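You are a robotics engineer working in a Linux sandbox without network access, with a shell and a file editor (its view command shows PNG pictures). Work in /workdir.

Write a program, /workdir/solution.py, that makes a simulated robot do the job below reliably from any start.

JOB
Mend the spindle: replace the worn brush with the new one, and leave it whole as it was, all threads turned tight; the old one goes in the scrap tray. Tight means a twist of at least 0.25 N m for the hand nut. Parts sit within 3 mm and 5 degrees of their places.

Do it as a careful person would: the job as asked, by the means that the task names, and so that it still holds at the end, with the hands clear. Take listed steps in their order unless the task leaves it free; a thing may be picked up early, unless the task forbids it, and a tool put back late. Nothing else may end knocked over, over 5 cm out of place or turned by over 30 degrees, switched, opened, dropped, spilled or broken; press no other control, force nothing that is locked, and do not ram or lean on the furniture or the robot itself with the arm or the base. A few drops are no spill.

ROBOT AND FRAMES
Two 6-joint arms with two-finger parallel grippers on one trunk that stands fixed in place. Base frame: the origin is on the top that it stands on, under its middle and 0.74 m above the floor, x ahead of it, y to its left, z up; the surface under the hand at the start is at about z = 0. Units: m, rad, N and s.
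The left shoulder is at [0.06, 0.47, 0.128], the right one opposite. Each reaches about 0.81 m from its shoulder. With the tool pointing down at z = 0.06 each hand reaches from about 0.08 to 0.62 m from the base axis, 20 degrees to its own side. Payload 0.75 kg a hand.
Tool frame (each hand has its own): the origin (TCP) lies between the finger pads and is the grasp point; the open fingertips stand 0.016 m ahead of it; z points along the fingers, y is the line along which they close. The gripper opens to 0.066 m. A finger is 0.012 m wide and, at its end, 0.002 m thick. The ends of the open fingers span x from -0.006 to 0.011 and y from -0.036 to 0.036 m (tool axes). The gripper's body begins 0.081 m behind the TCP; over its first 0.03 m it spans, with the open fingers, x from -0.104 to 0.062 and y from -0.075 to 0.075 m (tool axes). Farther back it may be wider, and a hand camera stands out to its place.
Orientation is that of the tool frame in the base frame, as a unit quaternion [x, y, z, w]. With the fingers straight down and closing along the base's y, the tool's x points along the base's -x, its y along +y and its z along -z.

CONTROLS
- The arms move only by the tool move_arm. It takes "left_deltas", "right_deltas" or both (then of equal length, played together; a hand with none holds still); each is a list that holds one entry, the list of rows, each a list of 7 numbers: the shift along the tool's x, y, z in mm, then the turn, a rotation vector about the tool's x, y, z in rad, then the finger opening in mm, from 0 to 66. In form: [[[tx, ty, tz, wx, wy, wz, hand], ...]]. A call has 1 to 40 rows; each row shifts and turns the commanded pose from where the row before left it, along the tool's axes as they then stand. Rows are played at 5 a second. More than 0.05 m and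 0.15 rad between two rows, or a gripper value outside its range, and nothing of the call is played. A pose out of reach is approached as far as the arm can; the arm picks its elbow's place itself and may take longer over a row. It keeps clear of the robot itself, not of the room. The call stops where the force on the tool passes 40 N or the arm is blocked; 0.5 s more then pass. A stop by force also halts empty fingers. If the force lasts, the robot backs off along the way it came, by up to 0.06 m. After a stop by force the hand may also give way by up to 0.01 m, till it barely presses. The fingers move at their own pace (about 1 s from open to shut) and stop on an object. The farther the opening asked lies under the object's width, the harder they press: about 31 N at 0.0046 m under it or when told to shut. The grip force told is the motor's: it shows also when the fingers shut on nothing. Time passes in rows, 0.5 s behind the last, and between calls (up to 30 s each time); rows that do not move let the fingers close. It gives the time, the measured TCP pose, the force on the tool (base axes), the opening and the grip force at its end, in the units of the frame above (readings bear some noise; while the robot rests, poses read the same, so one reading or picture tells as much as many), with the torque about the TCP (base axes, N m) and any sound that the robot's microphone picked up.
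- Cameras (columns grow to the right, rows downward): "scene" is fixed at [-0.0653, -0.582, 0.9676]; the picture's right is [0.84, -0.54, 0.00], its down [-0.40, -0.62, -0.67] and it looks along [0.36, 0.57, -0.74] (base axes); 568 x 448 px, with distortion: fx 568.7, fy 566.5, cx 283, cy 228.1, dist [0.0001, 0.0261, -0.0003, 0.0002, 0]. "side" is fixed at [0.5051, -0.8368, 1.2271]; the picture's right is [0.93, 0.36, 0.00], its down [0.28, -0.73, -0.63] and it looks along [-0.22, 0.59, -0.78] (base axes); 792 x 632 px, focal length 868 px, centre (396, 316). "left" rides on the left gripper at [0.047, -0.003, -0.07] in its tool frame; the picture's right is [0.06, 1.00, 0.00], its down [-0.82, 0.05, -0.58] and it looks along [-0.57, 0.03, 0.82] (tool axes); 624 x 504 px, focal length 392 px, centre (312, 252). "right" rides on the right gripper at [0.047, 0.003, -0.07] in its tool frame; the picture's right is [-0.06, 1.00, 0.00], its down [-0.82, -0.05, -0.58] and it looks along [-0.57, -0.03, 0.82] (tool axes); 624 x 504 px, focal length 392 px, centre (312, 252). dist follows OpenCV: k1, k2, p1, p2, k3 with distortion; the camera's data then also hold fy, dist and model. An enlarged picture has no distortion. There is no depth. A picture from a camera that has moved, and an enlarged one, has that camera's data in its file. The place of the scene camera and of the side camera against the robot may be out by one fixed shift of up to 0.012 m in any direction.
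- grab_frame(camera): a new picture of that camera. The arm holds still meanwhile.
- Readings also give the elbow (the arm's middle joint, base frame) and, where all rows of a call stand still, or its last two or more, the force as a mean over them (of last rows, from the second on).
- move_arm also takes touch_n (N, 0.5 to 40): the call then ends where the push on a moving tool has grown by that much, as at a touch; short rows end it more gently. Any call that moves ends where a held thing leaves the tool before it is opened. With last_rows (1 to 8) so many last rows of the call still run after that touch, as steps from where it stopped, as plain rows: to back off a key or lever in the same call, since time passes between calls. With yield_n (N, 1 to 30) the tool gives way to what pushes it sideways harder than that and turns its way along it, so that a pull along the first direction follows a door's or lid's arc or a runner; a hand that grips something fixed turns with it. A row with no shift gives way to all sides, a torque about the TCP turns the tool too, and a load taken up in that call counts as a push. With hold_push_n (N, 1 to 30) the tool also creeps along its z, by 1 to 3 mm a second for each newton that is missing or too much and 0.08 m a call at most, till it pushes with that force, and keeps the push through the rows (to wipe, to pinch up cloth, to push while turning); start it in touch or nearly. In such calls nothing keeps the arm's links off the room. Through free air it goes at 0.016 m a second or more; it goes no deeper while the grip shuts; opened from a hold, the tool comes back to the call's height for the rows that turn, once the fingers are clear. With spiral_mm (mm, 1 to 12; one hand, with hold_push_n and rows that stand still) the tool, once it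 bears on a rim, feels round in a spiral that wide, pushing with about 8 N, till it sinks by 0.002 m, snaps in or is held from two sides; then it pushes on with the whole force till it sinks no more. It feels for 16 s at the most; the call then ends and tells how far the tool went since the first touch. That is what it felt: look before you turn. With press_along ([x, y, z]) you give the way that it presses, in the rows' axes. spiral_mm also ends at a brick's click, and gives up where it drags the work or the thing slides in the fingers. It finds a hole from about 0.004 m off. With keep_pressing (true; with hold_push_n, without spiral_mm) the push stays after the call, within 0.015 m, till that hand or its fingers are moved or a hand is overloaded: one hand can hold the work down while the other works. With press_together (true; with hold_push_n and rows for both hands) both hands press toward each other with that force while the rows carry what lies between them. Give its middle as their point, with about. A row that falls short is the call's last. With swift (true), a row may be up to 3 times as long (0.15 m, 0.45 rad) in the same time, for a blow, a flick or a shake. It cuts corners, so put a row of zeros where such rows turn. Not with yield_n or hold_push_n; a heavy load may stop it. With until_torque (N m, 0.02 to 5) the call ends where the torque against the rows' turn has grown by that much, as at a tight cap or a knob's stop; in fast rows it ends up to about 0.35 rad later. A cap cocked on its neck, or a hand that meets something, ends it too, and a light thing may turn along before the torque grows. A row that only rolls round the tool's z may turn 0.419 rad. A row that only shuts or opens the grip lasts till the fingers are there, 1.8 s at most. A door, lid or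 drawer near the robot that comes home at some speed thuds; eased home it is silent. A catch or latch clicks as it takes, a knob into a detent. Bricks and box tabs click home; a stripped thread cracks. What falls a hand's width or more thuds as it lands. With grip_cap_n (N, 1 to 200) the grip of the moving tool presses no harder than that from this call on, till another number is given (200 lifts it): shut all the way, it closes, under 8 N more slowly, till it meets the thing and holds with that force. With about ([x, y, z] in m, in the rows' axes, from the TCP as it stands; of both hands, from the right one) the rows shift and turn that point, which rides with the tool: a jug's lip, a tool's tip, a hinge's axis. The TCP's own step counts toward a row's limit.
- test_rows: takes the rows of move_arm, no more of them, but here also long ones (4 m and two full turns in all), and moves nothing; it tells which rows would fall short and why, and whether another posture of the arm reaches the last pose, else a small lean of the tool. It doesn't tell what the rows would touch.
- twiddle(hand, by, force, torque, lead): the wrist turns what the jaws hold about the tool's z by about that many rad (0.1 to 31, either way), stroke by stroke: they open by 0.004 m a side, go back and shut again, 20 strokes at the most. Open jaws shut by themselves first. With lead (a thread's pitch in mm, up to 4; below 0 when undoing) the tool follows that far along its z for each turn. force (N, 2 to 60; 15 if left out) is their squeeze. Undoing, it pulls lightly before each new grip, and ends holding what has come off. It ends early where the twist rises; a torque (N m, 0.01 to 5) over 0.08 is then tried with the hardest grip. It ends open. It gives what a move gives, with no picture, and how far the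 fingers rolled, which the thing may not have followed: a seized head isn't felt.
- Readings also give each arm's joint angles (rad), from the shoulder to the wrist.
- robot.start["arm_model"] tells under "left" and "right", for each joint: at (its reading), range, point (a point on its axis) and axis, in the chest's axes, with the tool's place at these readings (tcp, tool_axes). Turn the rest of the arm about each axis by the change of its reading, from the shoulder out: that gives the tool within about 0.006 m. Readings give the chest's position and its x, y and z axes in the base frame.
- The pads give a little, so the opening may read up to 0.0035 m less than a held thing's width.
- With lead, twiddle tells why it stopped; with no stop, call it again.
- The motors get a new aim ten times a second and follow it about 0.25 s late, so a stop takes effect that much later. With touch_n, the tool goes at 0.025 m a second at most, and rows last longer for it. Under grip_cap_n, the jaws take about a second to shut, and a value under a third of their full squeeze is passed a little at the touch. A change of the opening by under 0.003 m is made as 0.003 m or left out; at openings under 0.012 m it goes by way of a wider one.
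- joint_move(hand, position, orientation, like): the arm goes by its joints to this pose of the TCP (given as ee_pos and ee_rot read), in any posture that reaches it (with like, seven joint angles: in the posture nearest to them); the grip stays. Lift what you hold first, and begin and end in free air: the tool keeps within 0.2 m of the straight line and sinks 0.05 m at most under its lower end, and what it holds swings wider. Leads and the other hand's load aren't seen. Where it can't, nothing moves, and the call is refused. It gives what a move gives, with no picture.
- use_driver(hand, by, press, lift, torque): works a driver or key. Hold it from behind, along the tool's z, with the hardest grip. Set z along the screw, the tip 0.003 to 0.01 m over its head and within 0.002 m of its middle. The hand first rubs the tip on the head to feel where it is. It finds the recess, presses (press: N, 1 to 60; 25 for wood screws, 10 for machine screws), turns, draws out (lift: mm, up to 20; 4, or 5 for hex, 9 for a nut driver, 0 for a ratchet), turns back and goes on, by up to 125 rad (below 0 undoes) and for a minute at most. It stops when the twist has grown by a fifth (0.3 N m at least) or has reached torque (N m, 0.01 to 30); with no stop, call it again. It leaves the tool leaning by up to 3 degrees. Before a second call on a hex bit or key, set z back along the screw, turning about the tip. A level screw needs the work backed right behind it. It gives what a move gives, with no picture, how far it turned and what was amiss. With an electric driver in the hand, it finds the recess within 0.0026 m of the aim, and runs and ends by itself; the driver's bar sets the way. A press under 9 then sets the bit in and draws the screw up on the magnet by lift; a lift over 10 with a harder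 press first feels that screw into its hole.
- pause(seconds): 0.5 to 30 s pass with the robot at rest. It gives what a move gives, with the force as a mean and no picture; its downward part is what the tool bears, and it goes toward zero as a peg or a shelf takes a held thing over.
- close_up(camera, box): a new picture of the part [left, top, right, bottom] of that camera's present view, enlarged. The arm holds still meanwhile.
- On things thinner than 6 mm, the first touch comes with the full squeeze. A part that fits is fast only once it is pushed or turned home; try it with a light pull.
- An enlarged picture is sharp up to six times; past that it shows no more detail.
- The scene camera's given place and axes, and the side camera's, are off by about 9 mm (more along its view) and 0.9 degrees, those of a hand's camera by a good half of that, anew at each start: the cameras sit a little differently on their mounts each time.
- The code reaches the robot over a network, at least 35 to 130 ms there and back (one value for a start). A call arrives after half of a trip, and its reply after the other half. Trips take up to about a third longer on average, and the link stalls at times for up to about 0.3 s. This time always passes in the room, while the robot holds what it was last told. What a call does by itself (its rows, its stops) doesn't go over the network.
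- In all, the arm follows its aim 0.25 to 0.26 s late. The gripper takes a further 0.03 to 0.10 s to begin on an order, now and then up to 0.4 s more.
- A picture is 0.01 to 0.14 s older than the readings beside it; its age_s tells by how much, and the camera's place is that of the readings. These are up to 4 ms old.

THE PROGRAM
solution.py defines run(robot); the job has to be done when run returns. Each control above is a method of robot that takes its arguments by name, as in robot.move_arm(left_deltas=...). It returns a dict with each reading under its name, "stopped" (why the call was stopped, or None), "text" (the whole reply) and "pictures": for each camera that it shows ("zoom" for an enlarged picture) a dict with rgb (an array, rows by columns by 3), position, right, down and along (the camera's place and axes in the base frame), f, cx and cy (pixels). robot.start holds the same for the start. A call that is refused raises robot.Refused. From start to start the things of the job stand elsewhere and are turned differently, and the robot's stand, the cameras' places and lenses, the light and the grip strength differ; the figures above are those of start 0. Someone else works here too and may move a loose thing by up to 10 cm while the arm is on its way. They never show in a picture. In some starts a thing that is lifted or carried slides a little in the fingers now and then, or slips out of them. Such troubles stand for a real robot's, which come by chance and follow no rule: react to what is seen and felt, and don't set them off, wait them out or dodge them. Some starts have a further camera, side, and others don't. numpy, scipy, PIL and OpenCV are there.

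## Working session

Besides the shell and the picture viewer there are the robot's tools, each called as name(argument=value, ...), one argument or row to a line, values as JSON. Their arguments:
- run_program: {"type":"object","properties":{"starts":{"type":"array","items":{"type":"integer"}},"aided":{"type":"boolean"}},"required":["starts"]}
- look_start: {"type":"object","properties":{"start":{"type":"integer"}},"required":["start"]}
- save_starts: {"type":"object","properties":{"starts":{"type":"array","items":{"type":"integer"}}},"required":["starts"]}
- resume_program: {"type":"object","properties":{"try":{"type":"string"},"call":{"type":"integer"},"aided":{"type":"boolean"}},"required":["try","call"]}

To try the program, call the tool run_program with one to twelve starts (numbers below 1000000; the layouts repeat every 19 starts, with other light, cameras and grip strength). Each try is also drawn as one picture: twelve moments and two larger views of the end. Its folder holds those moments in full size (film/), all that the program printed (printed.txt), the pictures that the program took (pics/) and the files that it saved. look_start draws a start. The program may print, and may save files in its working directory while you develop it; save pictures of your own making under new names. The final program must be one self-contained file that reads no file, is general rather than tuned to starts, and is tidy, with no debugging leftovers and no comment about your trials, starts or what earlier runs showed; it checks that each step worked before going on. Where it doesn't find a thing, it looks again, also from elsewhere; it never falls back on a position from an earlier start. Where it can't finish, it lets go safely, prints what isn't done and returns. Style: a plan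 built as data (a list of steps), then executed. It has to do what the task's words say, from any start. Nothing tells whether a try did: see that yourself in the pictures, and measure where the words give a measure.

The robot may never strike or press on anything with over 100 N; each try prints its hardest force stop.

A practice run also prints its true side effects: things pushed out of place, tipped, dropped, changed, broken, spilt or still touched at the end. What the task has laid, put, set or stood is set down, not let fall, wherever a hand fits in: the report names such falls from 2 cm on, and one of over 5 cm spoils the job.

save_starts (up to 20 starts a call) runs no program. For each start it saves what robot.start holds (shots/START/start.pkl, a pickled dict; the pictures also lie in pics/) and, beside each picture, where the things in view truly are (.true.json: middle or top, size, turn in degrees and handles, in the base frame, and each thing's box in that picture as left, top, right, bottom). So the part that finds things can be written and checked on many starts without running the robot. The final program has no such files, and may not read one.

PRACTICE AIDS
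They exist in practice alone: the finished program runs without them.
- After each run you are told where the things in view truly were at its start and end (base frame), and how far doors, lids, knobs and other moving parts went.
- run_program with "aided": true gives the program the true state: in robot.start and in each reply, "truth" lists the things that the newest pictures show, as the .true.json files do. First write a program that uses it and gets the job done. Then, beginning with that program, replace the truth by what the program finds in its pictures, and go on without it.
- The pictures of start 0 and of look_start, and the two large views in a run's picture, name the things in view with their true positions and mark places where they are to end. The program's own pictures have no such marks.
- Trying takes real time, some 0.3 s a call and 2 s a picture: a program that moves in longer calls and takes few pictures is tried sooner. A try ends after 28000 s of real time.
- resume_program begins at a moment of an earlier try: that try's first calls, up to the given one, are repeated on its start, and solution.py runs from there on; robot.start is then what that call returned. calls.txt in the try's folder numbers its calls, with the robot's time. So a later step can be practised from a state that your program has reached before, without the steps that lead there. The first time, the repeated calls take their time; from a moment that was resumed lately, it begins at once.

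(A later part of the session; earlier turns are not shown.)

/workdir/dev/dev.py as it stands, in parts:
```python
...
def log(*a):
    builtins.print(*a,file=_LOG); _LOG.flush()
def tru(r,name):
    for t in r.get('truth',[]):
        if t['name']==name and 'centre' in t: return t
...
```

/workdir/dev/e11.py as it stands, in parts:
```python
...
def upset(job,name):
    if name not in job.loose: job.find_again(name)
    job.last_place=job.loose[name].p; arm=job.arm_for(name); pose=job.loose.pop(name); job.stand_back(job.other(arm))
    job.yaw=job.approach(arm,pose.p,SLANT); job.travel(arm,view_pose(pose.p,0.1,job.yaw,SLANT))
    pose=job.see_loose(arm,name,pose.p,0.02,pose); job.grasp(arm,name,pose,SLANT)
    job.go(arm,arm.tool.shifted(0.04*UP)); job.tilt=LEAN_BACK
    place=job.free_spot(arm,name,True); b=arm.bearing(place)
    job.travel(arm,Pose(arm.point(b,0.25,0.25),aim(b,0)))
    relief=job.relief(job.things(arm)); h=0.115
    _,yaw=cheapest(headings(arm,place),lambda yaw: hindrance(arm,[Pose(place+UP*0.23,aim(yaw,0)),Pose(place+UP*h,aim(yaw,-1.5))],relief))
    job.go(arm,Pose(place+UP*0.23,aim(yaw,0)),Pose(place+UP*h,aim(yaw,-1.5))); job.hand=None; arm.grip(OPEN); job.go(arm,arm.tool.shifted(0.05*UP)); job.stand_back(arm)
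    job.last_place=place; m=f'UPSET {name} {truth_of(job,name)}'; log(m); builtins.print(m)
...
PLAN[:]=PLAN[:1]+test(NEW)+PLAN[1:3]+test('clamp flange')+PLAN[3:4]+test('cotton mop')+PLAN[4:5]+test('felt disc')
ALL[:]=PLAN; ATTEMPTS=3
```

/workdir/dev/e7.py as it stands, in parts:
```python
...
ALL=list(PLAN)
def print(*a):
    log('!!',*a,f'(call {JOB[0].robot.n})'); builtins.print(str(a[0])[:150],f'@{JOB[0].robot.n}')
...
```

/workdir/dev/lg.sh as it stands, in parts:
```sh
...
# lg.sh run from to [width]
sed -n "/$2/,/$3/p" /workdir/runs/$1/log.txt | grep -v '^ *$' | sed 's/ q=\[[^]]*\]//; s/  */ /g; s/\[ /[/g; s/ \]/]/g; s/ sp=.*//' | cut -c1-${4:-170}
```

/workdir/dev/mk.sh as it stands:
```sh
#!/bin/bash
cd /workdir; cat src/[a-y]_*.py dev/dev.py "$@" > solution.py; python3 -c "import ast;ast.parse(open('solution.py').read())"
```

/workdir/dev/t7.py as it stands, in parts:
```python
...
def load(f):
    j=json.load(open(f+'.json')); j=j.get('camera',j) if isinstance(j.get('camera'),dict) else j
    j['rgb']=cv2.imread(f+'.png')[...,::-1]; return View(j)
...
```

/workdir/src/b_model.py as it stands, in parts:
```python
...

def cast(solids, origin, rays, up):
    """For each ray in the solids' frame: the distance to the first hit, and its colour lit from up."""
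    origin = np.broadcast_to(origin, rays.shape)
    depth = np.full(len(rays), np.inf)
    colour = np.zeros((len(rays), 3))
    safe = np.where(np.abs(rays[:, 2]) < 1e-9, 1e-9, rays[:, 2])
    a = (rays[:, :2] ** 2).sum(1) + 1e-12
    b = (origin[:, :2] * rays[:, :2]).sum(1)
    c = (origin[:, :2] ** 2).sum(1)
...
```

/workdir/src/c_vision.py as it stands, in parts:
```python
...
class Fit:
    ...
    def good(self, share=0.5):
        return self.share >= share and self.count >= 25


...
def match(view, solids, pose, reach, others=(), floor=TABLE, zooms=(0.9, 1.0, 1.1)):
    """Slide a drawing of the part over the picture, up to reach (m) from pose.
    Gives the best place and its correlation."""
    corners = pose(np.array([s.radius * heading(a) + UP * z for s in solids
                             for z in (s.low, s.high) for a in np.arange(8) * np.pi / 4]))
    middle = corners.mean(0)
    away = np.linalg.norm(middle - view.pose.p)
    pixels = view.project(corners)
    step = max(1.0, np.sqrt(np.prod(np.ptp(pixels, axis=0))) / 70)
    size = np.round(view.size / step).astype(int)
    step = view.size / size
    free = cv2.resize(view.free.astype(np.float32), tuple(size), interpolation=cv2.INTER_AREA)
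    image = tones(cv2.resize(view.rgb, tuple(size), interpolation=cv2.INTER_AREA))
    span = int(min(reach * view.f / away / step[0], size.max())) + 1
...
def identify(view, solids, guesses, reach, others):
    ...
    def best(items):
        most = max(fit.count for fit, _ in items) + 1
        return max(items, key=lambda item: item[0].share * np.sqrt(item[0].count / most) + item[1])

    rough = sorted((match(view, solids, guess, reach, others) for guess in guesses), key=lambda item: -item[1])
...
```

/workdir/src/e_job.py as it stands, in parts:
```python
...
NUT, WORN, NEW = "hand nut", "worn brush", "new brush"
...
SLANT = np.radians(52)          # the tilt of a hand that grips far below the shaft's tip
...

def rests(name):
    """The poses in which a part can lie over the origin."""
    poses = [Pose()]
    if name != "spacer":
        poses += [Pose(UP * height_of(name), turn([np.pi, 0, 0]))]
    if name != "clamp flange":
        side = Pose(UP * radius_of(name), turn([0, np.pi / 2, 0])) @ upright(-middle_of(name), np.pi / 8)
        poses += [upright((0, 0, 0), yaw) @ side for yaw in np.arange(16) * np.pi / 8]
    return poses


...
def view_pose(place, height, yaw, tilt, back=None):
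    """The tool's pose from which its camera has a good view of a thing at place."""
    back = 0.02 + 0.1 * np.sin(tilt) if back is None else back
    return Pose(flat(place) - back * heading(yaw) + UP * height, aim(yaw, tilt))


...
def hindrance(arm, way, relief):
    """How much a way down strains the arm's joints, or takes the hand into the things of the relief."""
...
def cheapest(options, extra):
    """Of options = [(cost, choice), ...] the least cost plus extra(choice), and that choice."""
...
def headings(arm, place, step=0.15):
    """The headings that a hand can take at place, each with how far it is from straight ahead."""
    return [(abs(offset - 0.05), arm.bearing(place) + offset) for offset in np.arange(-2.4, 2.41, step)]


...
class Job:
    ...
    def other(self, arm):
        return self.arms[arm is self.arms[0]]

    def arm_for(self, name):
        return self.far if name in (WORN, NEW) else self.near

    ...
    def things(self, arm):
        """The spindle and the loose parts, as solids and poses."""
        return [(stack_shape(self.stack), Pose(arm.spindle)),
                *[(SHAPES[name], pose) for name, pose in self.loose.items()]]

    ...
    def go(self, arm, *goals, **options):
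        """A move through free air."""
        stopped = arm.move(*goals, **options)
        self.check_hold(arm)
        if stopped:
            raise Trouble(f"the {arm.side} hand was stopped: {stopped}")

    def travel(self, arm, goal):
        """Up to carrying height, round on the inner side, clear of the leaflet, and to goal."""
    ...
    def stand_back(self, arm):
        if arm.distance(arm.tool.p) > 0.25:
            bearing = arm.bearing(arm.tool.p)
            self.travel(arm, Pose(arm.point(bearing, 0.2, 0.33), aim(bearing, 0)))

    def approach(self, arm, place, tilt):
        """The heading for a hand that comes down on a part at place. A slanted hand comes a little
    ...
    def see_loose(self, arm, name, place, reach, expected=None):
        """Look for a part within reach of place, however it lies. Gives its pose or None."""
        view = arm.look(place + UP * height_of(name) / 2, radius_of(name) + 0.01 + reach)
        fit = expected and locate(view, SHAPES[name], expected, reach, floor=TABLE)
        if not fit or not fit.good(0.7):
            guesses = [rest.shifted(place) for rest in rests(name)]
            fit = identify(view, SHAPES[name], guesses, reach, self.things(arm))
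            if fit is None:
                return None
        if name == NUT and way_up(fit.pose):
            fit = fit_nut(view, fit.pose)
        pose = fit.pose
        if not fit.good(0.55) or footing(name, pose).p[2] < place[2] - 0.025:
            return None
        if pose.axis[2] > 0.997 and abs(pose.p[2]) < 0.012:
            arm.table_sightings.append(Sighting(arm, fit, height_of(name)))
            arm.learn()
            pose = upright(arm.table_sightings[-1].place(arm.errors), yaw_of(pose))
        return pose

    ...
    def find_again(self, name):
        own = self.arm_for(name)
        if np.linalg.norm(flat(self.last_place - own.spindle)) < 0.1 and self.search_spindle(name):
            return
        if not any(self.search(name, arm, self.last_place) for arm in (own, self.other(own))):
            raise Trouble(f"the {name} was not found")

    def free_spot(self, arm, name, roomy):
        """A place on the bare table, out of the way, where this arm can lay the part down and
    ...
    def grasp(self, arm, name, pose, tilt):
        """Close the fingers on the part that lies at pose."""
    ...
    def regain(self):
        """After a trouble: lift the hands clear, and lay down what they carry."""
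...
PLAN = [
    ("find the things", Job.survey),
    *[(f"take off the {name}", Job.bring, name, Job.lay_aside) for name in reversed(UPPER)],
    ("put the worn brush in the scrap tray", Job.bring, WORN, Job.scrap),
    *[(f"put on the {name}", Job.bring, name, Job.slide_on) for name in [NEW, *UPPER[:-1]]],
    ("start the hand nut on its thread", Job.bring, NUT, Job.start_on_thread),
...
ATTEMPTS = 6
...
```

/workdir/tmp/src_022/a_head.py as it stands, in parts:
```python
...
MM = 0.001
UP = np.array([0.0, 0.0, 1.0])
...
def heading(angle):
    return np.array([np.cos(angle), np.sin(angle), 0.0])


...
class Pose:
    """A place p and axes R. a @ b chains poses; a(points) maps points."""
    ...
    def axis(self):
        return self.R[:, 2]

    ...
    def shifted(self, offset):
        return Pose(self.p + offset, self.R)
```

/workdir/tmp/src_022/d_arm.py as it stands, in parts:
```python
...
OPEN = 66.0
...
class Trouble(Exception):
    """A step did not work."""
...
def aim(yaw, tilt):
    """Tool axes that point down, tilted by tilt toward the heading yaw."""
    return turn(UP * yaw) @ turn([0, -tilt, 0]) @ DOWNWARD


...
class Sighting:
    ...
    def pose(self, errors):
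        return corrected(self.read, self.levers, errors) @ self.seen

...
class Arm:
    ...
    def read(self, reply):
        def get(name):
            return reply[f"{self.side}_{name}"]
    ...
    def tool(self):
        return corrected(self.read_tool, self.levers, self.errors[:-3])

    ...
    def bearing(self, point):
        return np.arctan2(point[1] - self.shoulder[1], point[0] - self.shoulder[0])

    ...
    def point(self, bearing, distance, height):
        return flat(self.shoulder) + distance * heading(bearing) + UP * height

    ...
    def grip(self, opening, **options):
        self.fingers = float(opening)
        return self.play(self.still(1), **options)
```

```bash
cd /workdir && cat > dev/ed.py <<'E'
def edit(p):
    global s,path
    path='/workdir/'+p; s=open(path).read()
def rep(a,b):
    global s
    assert s.count(a)==1,(s.count(a),a)
    s=s.replace(a,b); open(path,'w').write(s)
def between(a,b):
    i=s.index(a); return s[i:s.index(b,i)]
E
python3 - <<'E'
exec(open('/workdir/dev/ed.py').read())
edit('src/b_model.py')
rep('''def cast(solids''','''def hull(solids):
    """Some points round the rims of the solids."""
    return np.array([s.radius * heading(a) + UP * z for s in solids
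                     for z in (s.low, s.high) for a in np.arange(8) * np.pi / 4])


def cast(solids''')
edit('src/c_vision.py')
rep('''    corners = pose(np.array([s.radius * heading(a) + UP * z for s in solids
                             for z in (s.low, s.high) for a in np.arange(8) * np.pi / 4]))
''','''    corners = pose(hull(solids))
''')
rep('''        most = max(fit.count for fit, _ in items) + 1
        return max(items, key=lambda item: item[0].share * np.sqrt(item[0].count / most) + item[1])
''','''        """By the edges found, by the colours, and by whether it rests on the table."""
        most = max(fit.count for fit, _ in items) + 1
        return items[np.argmax([fit.share * np.sqrt(fit.count / most) + likeness
                                - min(abs(fit.pose(hull(solids))[:, 2].min() - 3 * MM) / 0.04, 0.3)
                                for fit, likeness in items])]
''')
edit('src/e_job.py')
rep('''def rests(name):''','''def stands_on_table(pose):
    return pose.axis[2] > 0.997 and abs(pose.p[2]) < 0.01


def rests(name):''')
rep('''        if not fit or not fit.good(0.7):
            guesses = [rest.shifted(place) for rest in rests(name)]
''','''        if not (fit and fit.good(0.7) and stands_on_table(fit.pose)):
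            guesses = [rest.shifted(place) for rest in rests(name)] + ([expected] if expected else [])
''')
rep("        if pose.axis[2] > 0.997 and abs(pose.p[2]) < 0.012:","        if stands_on_table(pose):")
edit('dev/e11.py')
rep("    job.travel(arm,Pose(arm.point(b,0.25,0.25),aim(b,0)))\n","    job.travel(arm,Pose(arm.point(b,0.25,0.25),aim(b,0)))\n    if name==NEW: place=arm.point(0,0.3,0); job.bare[:]|=False\n")
rep("ATTEMPTS=3","ATTEMPTS=4")
E
dev/mk.sh dev/e7.py dev/e11.py
```

```text
(no output)
```

run_program(
  starts=[0,2,4,6,8,11],
  aided=true,
)

```text
start 0: the program ran to its end; ended at 593 s after 136 calls; force stops 0; side effects: bf brush on the floor; picture: runs/026_start0/film.png
truly, at the start (base frame, m): new brush middle [0.178, -0.146, 0.016], turned 81.0 degrees; felt disc middle [0.28, 0.2, 0.1], turned -90.0 degrees; cotton mop middle [0.28, 0.2, 0.131], turned -90.0 degrees; clamp flange middle [0.28, 0.2, 0.155], turned -90.0 degrees; hand nut middle [0.28, 0.2, 0.174], turned -90.0 degrees; worn brush middle [0.28, 0.2, 0.056], turned -90.0 degrees; scrap tray top [0.44, -0.175, 0.004], turned -90.0 degrees; leaflet middle [0.546, 0.352, 0.133], turned -78.0 degrees
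truly, at the end (base frame, m): new brush middle [-2.445, 2.515, -0.689], turned -85.0 degrees; spacer middle [0.28, 0.2, 0.078], turned -90.0 degrees; felt disc middle [0.28, 0.2, 0.1], turned -90.0 degrees; cotton mop middle [0.28, 0.2, 0.131], turned -90.0 degrees; clamp flange middle [0.28, 0.2, 0.155], turned -90.0 degrees; hand nut middle [0.28, 0.2, 0.174], turned -90.0 degrees; worn brush middle [0.28, 0.2, 0.056], turned -90.0 degrees; scrap tray top [0.44, -0.175, 0.004], turned -90.0 degrees; leaflet middle [0.546, 0.352, 0.133], turned -78.0 degrees
Trying to upset new brush: the right hand can't reach [ 0.36 -0.47  0.14]. @45
Trying to upset new brush: the new brush was not found. @76
Trying to upset new brush: the new brush was not found. @106
Trying to upset new brush: the new brush was not found. @136
Not done: upset new brush; recover new brush; after new brush; take off the hand nut; take off the clamp flange; upset clamp flange; recover clamp fla @136

start 2: the program ran to its end; ended at 597 s after 137 calls; force stops 0; side effects: bf brush on the floor; picture: runs/026_start2/film.png
truly, at the start (base frame, m): new brush middle [0.325, 0.06, 0.016], turned -37.0 degrees; felt disc middle [0.23, 0.2, 0.1], turned -90.0 degrees; cotton mop middle [0.23, 0.2, 0.131], turned -90.0 degrees; clamp flange middle [0.23, 0.2, 0.155], turned -90.0 degrees; hand nut middle [0.23, 0.2, 0.174], turned -90.0 degrees; worn brush middle [0.23, 0.2, 0.056], turned -90.0 degrees; scrap tray top [0.39, -0.175, 0.004], turned -90.0 degrees; leaflet middle [0.6, 0.108, 0.133], turned -88.0 degrees; scrap tray middle [0.39, -0.175, 0.013], turned -90.0 degrees
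truly, at the end (base frame, m): new brush middle [0.027, -1.173, -0.724], turned -116.0 degrees; spacer middle [0.23, 0.2, 0.078], turned -90.0 degrees; felt disc middle [0.23, 0.2, 0.1], turned -90.0 degrees; cotton mop middle [0.23, 0.2, 0.131], turned -90.0 degrees; clamp flange middle [0.23, 0.2, 0.155], turned -90.0 degrees; hand nut middle [0.23, 0.2, 0.174], turned -90.0 degrees; worn brush middle [0.23, 0.2, 0.056], turned -90.0 degrees; scrap tray top [0.39, -0.175, 0.004], turned -90.0 degrees
Trying to upset new brush: the right hand can't reach [ 0.36 -0.47  0.16]. @46
Trying to upset new brush: the new brush was not found. @77
Trying to upset new brush: the new brush was not found. @107
Trying to upset new brush: the new brush was not found. @137
Not done: upset new brush; recover new brush; after new brush; take off the hand nut; take off the clamp flange; upset clamp flange; recover clamp fla @137

start 4: the program ran to its end; ended at 598 s after 138 calls; force stops 0; side effects: bf brush on the floor; bf brush does not stay where it was left; picture: runs/026_start4/film.png
truly, at the start (base frame, m): new brush middle [0.307, -0.217, 0.016], turned 39.0 degrees; felt disc middle [0.23, 0.2, 0.1], turned -90.0 degrees; cotton mop middle [0.23, 0.2, 0.131], turned -90.0 degrees; clamp flange middle [0.23, 0.2, 0.155], turned -90.0 degrees; hand nut middle [0.23, 0.2, 0.174], turned -90.0 degrees; worn brush middle [0.23, 0.2, 0.056], turned -90.0 degrees; scrap tray top [0.255, -0.008, 0.004], turned 147.0 degrees; leaflet middle [0.541, 0.092, 0.133], turned -102.0 degrees; scrap tray middle [0.255, -0.008, 0.013], turned 147.0 degrees
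truly, at the end (base frame, m): new brush middle [0.107, -0.975, -30.389], turned -136.0 degrees; felt disc middle [0.23, 0.2, 0.1], turned -90.0 degrees; cotton mop middle [0.23, 0.2, 0.131], turned -90.0 degrees; clamp flange middle [0.23, 0.2, 0.155], turned -90.0 degrees; hand nut middle [0.23, 0.2, 0.174], turned -90.0 degrees; worn brush middle [0.23, 0.2, 0.056], turned -90.0 degrees; scrap tray top [0.255, -0.008, 0.004], turned 147.0 degrees
Trying to upset new brush: the right hand can't reach [ 0.36 -0.47  0.16]. @47
Trying to upset new brush: the new brush was not found. @78
Trying to upset new brush: the new brush was not found. @108
Trying to upset new brush: the new brush was not found. @138
Not done: upset new brush; recover new brush; after new brush; take off the hand nut; take off the clamp flange; upset clamp flange; recover clamp fla @138

start 6: the program ran to its end; ended at 142 s after 54 calls; force stops 0; side effects: none; picture: runs/026_start6/film.png
truly, at the start (base frame, m): new brush middle [0.257, -0.015, 0.016], turned -116.0 degrees; felt disc middle [0.28, 0.15, 0.1], turned -90.0 degrees; cotton mop middle [0.28, 0.15, 0.131], turned -90.0 degrees; clamp flange middle [0.28, 0.15, 0.155], turned -90.0 degrees; hand nut middle [0.28, 0.15, 0.174], turned -90.0 degrees; worn brush middle [0.28, 0.15, 0.056], turned -90.0 degrees; scrap tray top [0.31, -0.206, 0.004], turned 30.0 degrees; leaflet middle [0.503, 0.278, 0.133], turned -83.0 degrees; scrap tray middle [0.31, -0.206, 0.013], turned 30.0 degrees
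truly, at the end (base frame, m): new brush middle [0.374, -0.452, 0.016], turned 68.0 degrees; felt disc middle [0.28, 0.15, 0.1], turned -90.0 degrees; cotton mop middle [0.28, 0.15, 0.131], turned -90.0 degrees; clamp flange middle [0.28, 0.15, 0.155], turned -90.0 degrees; hand nut middle [0.28, 0.15, 0.174], turned -90.0 degrees; worn brush middle [0.28, 0.15, 0.056], turned -90.0 degrees; scrap tray top [0.31, -0.206, 0.004], turned 30.0 degrees; scrap tray middle [0.31, -0.206, 0.013], turned 30.0 degrees
Trying to upset new brush: the right hand can't reach [ 0.36 -0.47  0.14]. @47
CRASH AttributeError("'NoneType' object has no attribute 'axis'")

start 8: the program ran to its end; ended at 665 s after 152 calls; force stops 0; side effects: bf brush on the floor; picture: runs/026_start8/film.png
truly, at the start (base frame, m): new brush middle [0.245, 0.022, 0.016], turned 102.0 degrees; felt disc middle [0.28, 0.15, 0.1], turned -90.0 degrees; cotton mop middle [0.28, 0.15, 0.131], turned -90.0 degrees; clamp flange middle [0.28, 0.15, 0.155], turned -90.0 degrees; hand nut middle [0.28, 0.15, 0.174], turned -90.0 degrees; worn brush middle [0.28, 0.15, 0.056], turned -90.0 degrees; scrap tray top [0.44, -0.225, 0.004], turned -90.0 degrees; leaflet middle [0.561, 0.117, 0.133], turned -95.0 degrees; scrap tray middle [0.44, -0.225, 0.013], turned -90.0 degrees
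truly, at the end (base frame, m): new brush middle [0.326, -0.71, -0.724], turned 120.0 degrees; felt disc middle [0.28, 0.15, 0.1], turned -90.0 degrees; cotton mop middle [0.28, 0.15, 0.131], turned -90.0 degrees; clamp flange middle [0.28, 0.15, 0.155], turned -90.0 degrees; hand nut middle [0.28, 0.15, 0.174], turned -90.0 degrees; worn brush middle [0.28, 0.15, 0.056], turned -90.0 degrees; scrap tray top [0.44, -0.225, 0.004], turned -90.0 degrees
Trying to upset new brush: the right hand can't reach [ 0.36 -0.47  0.16]. @49
Trying to upset new brush: the new brush was not found. @84
Trying to upset new brush: the new brush was not found. @118
Trying to upset new brush: the new brush was not found. @152
Not done: upset new brush; recover new brush; after new brush; take off the hand nut; take off the clamp flange; upset clamp flange; recover clamp fla @152

start 11: the program ran to its end; ended at 635 s after 145 calls; force stops 0; side effects: bf brush on the floor; picture: runs/026_start11/film.png
truly, at the start (base frame, m): new brush middle [0.257, -0.03, 0.016], turned 128.0 degrees; felt disc middle [0.28, 0.2, 0.1], turned -90.0 degrees; cotton mop middle [0.28, 0.2, 0.131], turned -90.0 degrees; clamp flange middle [0.28, 0.2, 0.155], turned -90.0 degrees; hand nut middle [0.28, 0.2, 0.174], turned -90.0 degrees; worn brush middle [0.28, 0.2, 0.056], turned -90.0 degrees; scrap tray top [0.44, -0.175, 0.004], turned -90.0 degrees; leaflet middle [0.509, 0.17, 0.133], turned -78.0 degrees
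truly, at the end (base frame, m): new brush middle [0.244, -1.136, -0.724], turned -112.0 degrees; felt disc middle [0.28, 0.2, 0.1], turned -90.0 degrees; cotton mop middle [0.28, 0.2, 0.131], turned -90.0 degrees; clamp flange middle [0.28, 0.2, 0.155], turned -90.0 degrees; hand nut middle [0.28, 0.2, 0.174], turned -90.0 degrees; worn brush middle [0.28, 0.2, 0.056], turned -90.0 degrees; scrap tray top [0.44, -0.175, 0.004], turned -90.0 degrees
Trying to upset new brush: the right hand can't reach [ 0.36 -0.47  0.16]. @48
Trying to upset new brush: the new brush was not found. @81
Trying to upset new brush: the new brush was not found. @113
Trying to upset new brush: the new brush was not found. @145
Not done: upset new brush; recover new brush; after new brush; take off the hand nut; take off the clamp flange; upset clamp flange; recover clamp fla @145
```

```bash
cd /workdir && cat > dev/e11.py <<'E'

# make discs lie upside down, then recover them
def truth_of(job,name):
    for cam in ('scene','side','left','right'):
        try: t=tru(job.robot.grab_frame(camera=cam),name)
        except job.robot.Refused: continue
        if t: return [round(v*1000) for v in t['centre']],t.get('tilt')
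def upset(job,name):
    if name not in job.loose: job.find_again(name)
    job.last_place=job.loose[name].p; arm=job.arm_for(name); pose=job.loose.pop(name); job.stand_back(job.other(arm))
    job.yaw=job.approach(arm,pose.p,SLANT); job.travel(arm,view_pose(pose.p,0.1,job.yaw,SLANT))
    pose=job.see_loose(arm,name,pose.p,0.02,pose)
    if pose is None: raise Trouble('gone')
    job.grasp(arm,name,pose,SLANT)
    job.go(arm,arm.tool.shifted(0.04*UP))
    place=job.free_spot(arm,name,True); b=arm.bearing(place)
    job.travel(arm,Pose(arm.point(b,0.25,0.25),aim(b,0)))
    relief=job.relief(job.things(arm)); h=0.068
    way=lambda yaw:[Pose(place+UP*h,aim(yaw,-1.1)),Pose(place+UP*h+0.06*heading(yaw),aim(yaw,-1.1))]
    _,yaw=cheapest(headings(arm,place),lambda yaw: hindrance(arm,way(yaw),relief))
    job.travel(arm,way(yaw)[0]); job.hand=None; arm.grip(OPEN); job.go(arm,way(yaw)[1],stride=0.01); job.stand_back(arm)
    job.last_place=place; m=f'UPSET {name} {truth_of(job,name)}'; log(m); builtins.print(m)
def after(job,name):
    m=f'AFTER {name} {truth_of(job,name)}'; log(m); builtins.print(m)
def test(name):
    return [(f'upset {name}',upset,name),(f'recover {name}',Job.bring,name,Job.lay_aside),(f'after {name}',after,name)]
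PLAN[:]=PLAN[:1]+test(NEW)+PLAN[1:3]+test('clamp flange')+PLAN[3:4]+test('cotton mop')+PLAN[4:5]+test('felt disc')
ALL[:]=PLAN; ATTEMPTS=2
_a2=attempt
def attempt(job,what,*a):
    ok=_a2(job,what,*a)
    if not ok: job.regain()
    return ok or what.startswith(('upset','recover'))
E
dev/mk.sh dev/e7.py dev/e11.py
```

```text
(no output)
```

run_program(
  starts=[2,4,8,11],
  aided=true,
)

```text
start 2: the program ran to its end; ended at 803 s after 354 calls; force stops 0; side effects: none; picture: runs/027_start2/film.png
truly, at the start (base frame, m): new brush middle [0.325, 0.06, 0.016], turned -37.0 degrees; felt disc middle [0.23, 0.2, 0.1], turned -90.0 degrees; cotton mop middle [0.23, 0.2, 0.131], turned -90.0 degrees; clamp flange middle [0.23, 0.2, 0.155], turned -90.0 degrees; hand nut middle [0.23, 0.2, 0.174], turned -90.0 degrees; worn brush middle [0.23, 0.2, 0.056], turned -90.0 degrees; scrap tray top [0.39, -0.175, 0.004], turned -90.0 degrees; leaflet middle [0.6, 0.108, 0.133], turned -88.0 degrees; scrap tray middle [0.39, -0.175, 0.013], turned -90.0 degrees
truly, at the end (base frame, m): new brush middle [0.136, -0.152, 0.016], turned 132.0 degrees; spacer middle [0.23, 0.2, 0.078], turned -90.0 degrees; felt disc middle [0.407, 0.414, 0.016], turned 139.0 degrees; cotton mop middle [0.302, 0.509, 0.016], turned -31.0 degrees; clamp flange middle [0.016, 0.205, 0.009], turned -142.0 degrees; hand nut middle [0.297, 0.4, 0.011], turned -174.0 degrees; worn brush middle [0.23, 0.2, 0.056], turned -90.0 degrees; scrap tray top [0.39, -0.175, 0.004], turned -90.0 degrees; leaflet middle [0.6, 0.108, 0.133], turned -88.0 degrees
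UPSET new brush ([210, -140, 51], 90)
AFTER new brush ([136, -152, 16], 0)
UPSET clamp flange None
AFTER clamp flange ([16, 205, 9], 0)
UPSET cotton mop ([135, -5, 51], 90)
AFTER cotton mop ([302, 509, 16], 0)
UPSET felt disc ([85, -45, 38], 29)
AFTER felt disc ([407, 414, 16], 0)
The spindle is mended. @354

start 4: the program ran to its end; ended at 197 s after 76 calls; force stops 2, the hardest at 60 N; side effects: bf brush does not stay where it was left; picture: runs/027_start4/film.png
truly, at the start (base frame, m): new brush middle [0.307, -0.217, 0.016], turned 39.0 degrees; felt disc middle [0.23, 0.2, 0.1], turned -90.0 degrees; cotton mop middle [0.23, 0.2, 0.131], turned -90.0 degrees; clamp flange middle [0.23, 0.2, 0.155], turned -90.0 degrees; hand nut middle [0.23, 0.2, 0.174], turned -90.0 degrees; worn brush middle [0.23, 0.2, 0.056], turned -90.0 degrees; scrap tray top [0.255, -0.008, 0.004], turned 147.0 degrees; leaflet middle [0.541, 0.092, 0.133], turned -102.0 degrees; scrap tray middle [0.255, -0.008, 0.013], turned 147.0 degrees
truly, at the end (base frame, m): 
UPSET new brush None
Trying to recover new brush: the right hand was stopped: stopped in row 2 (right hand): the force on the tool passed its limit at 60 N (the readings a @61
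Trying to recover new brush: the right hand was stopped: stopped in row 2 (right hand): the force on the tool passed its limit at 43 N (the readings a @71
AFTER new brush None
Trying to take off the hand nut: the right hand can't reach [ 0.2  -0.25  0.26]. @76
Trying to take off the hand nut: the right hand can't reach [ 0.2  -0.25  0.26]. @76
Trying to let go safely: the right hand can't reach [ 0.2  -0.25  0.26]. @76
Trying to let go safely: the right hand can't reach [ 0.2  -0.25  0.26]. @76
Not done: take off the hand nut; take off the clamp flange; upset clamp flange; recover clamp flange; after clamp flange; take off the cotton mop; ups @76

start 8: the program ran to its end; ended at 711 s after 347 calls; force stops 0; side effects: none; picture: runs/027_start8/film.png
truly, at the start (base frame, m): new brush middle [0.245, 0.022, 0.016], turned 102.0 degrees; felt disc middle [0.28, 0.15, 0.1], turned -90.0 degrees; cotton mop middle [0.28, 0.15, 0.131], turned -90.0 degrees; clamp flange middle [0.28, 0.15, 0.155], turned -90.0 degrees; hand nut middle [0.28, 0.15, 0.174], turned -90.0 degrees; worn brush middle [0.28, 0.15, 0.056], turned -90.0 degrees; scrap tray top [0.44, -0.225, 0.004], turned -90.0 degrees; leaflet middle [0.561, 0.117, 0.133], turned -95.0 degrees; scrap tray middle [0.44, -0.225, 0.013], turned -90.0 degrees
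truly, at the end (base frame, m): new brush middle [0.166, -0.156, 0.016], turned -96.0 degrees; spacer middle [0.28, 0.15, 0.078], turned -90.0 degrees; felt disc middle [0.14, -0.006, 0.016], turned -93.0 degrees; cotton mop middle [0.292, 0.464, 0.016], turned -75.0 degrees; clamp flange middle [0.084, 0.23, 0.009], turned 103.0 degrees; hand nut middle [0.266, 0.353, 0.011], turned 178.0 degrees; worn brush middle [0.28, 0.15, 0.056], turned -90.0 degrees; scrap tray top [0.44, -0.225, 0.004], turned -90.0 degrees; scrap tray middle [0.44, -0.225, 0.013], turned -90.0 degrees; leaflet middle [0.561, 0.117, 0.133], turned -95.0 degrees
UPSET new brush ([197, -159, 16], 180)
AFTER new brush ([166, -156, 16], 0)
Trying to upset clamp flange: the left hand can't reach [0.12 0.1  0.07]. @173
UPSET clamp flange None
AFTER clamp flange ([84, 230, 9], 0)
UPSET cotton mop ([282, 428, 16], 0)
AFTER cotton mop ([292, 464, 16], 0)
UPSET felt disc ([146, -27, 16], 180)
AFTER felt disc ([140, -6, 16], 0)
The spindle is mended. @347

start 11: the program ran to its end; ended at 161 s after 63 calls; force stops 0; side effects: none; picture: runs/027_start11/film.png
truly, at the start (base frame, m): new brush middle [0.257, -0.03, 0.016], turned 128.0 degrees; felt disc middle [0.28, 0.2, 0.1], turned -90.0 degrees; cotton mop middle [0.28, 0.2, 0.131], turned -90.0 degrees; clamp flange middle [0.28, 0.2, 0.155], turned -90.0 degrees; hand nut middle [0.28, 0.2, 0.174], turned -90.0 degrees; worn brush middle [0.28, 0.2, 0.056], turned -90.0 degrees; scrap tray top [0.44, -0.175, 0.004], turned -90.0 degrees; leaflet middle [0.509, 0.17, 0.133], turned -78.0 degrees
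truly, at the end (base frame, m): new brush middle [0.338, 0.037, 0.049], turned 30.0 degrees; felt disc middle [0.28, 0.2, 0.1], turned -90.0 degrees; cotton mop middle [0.28, 0.2, 0.131], turned -90.0 degrees; clamp flange middle [0.28, 0.2, 0.155], turned -90.0 degrees; hand nut middle [0.28, 0.2, 0.174], turned -90.0 degrees; worn brush middle [0.28, 0.2, 0.056], turned -90.0 degrees; scrap tray top [0.44, -0.175, 0.004], turned -90.0 degrees; leaflet middle [0.509, 0.17, 0.133], turned -78.0 degrees; scrap tray middle [0.44, -0.175, 0.013], turned -90.0 degrees
UPSET new brush ([320, 20, 51], 90)
Trying to recover new brush: the fingers did not close on the rim of the new brush. @62
Trying to recover new brush: the right hand can't reach [0.28 0.02 0.23]. @63
CRASH OutOfReach("the right hand can't reach [0.28 0.02 0.23]")
```

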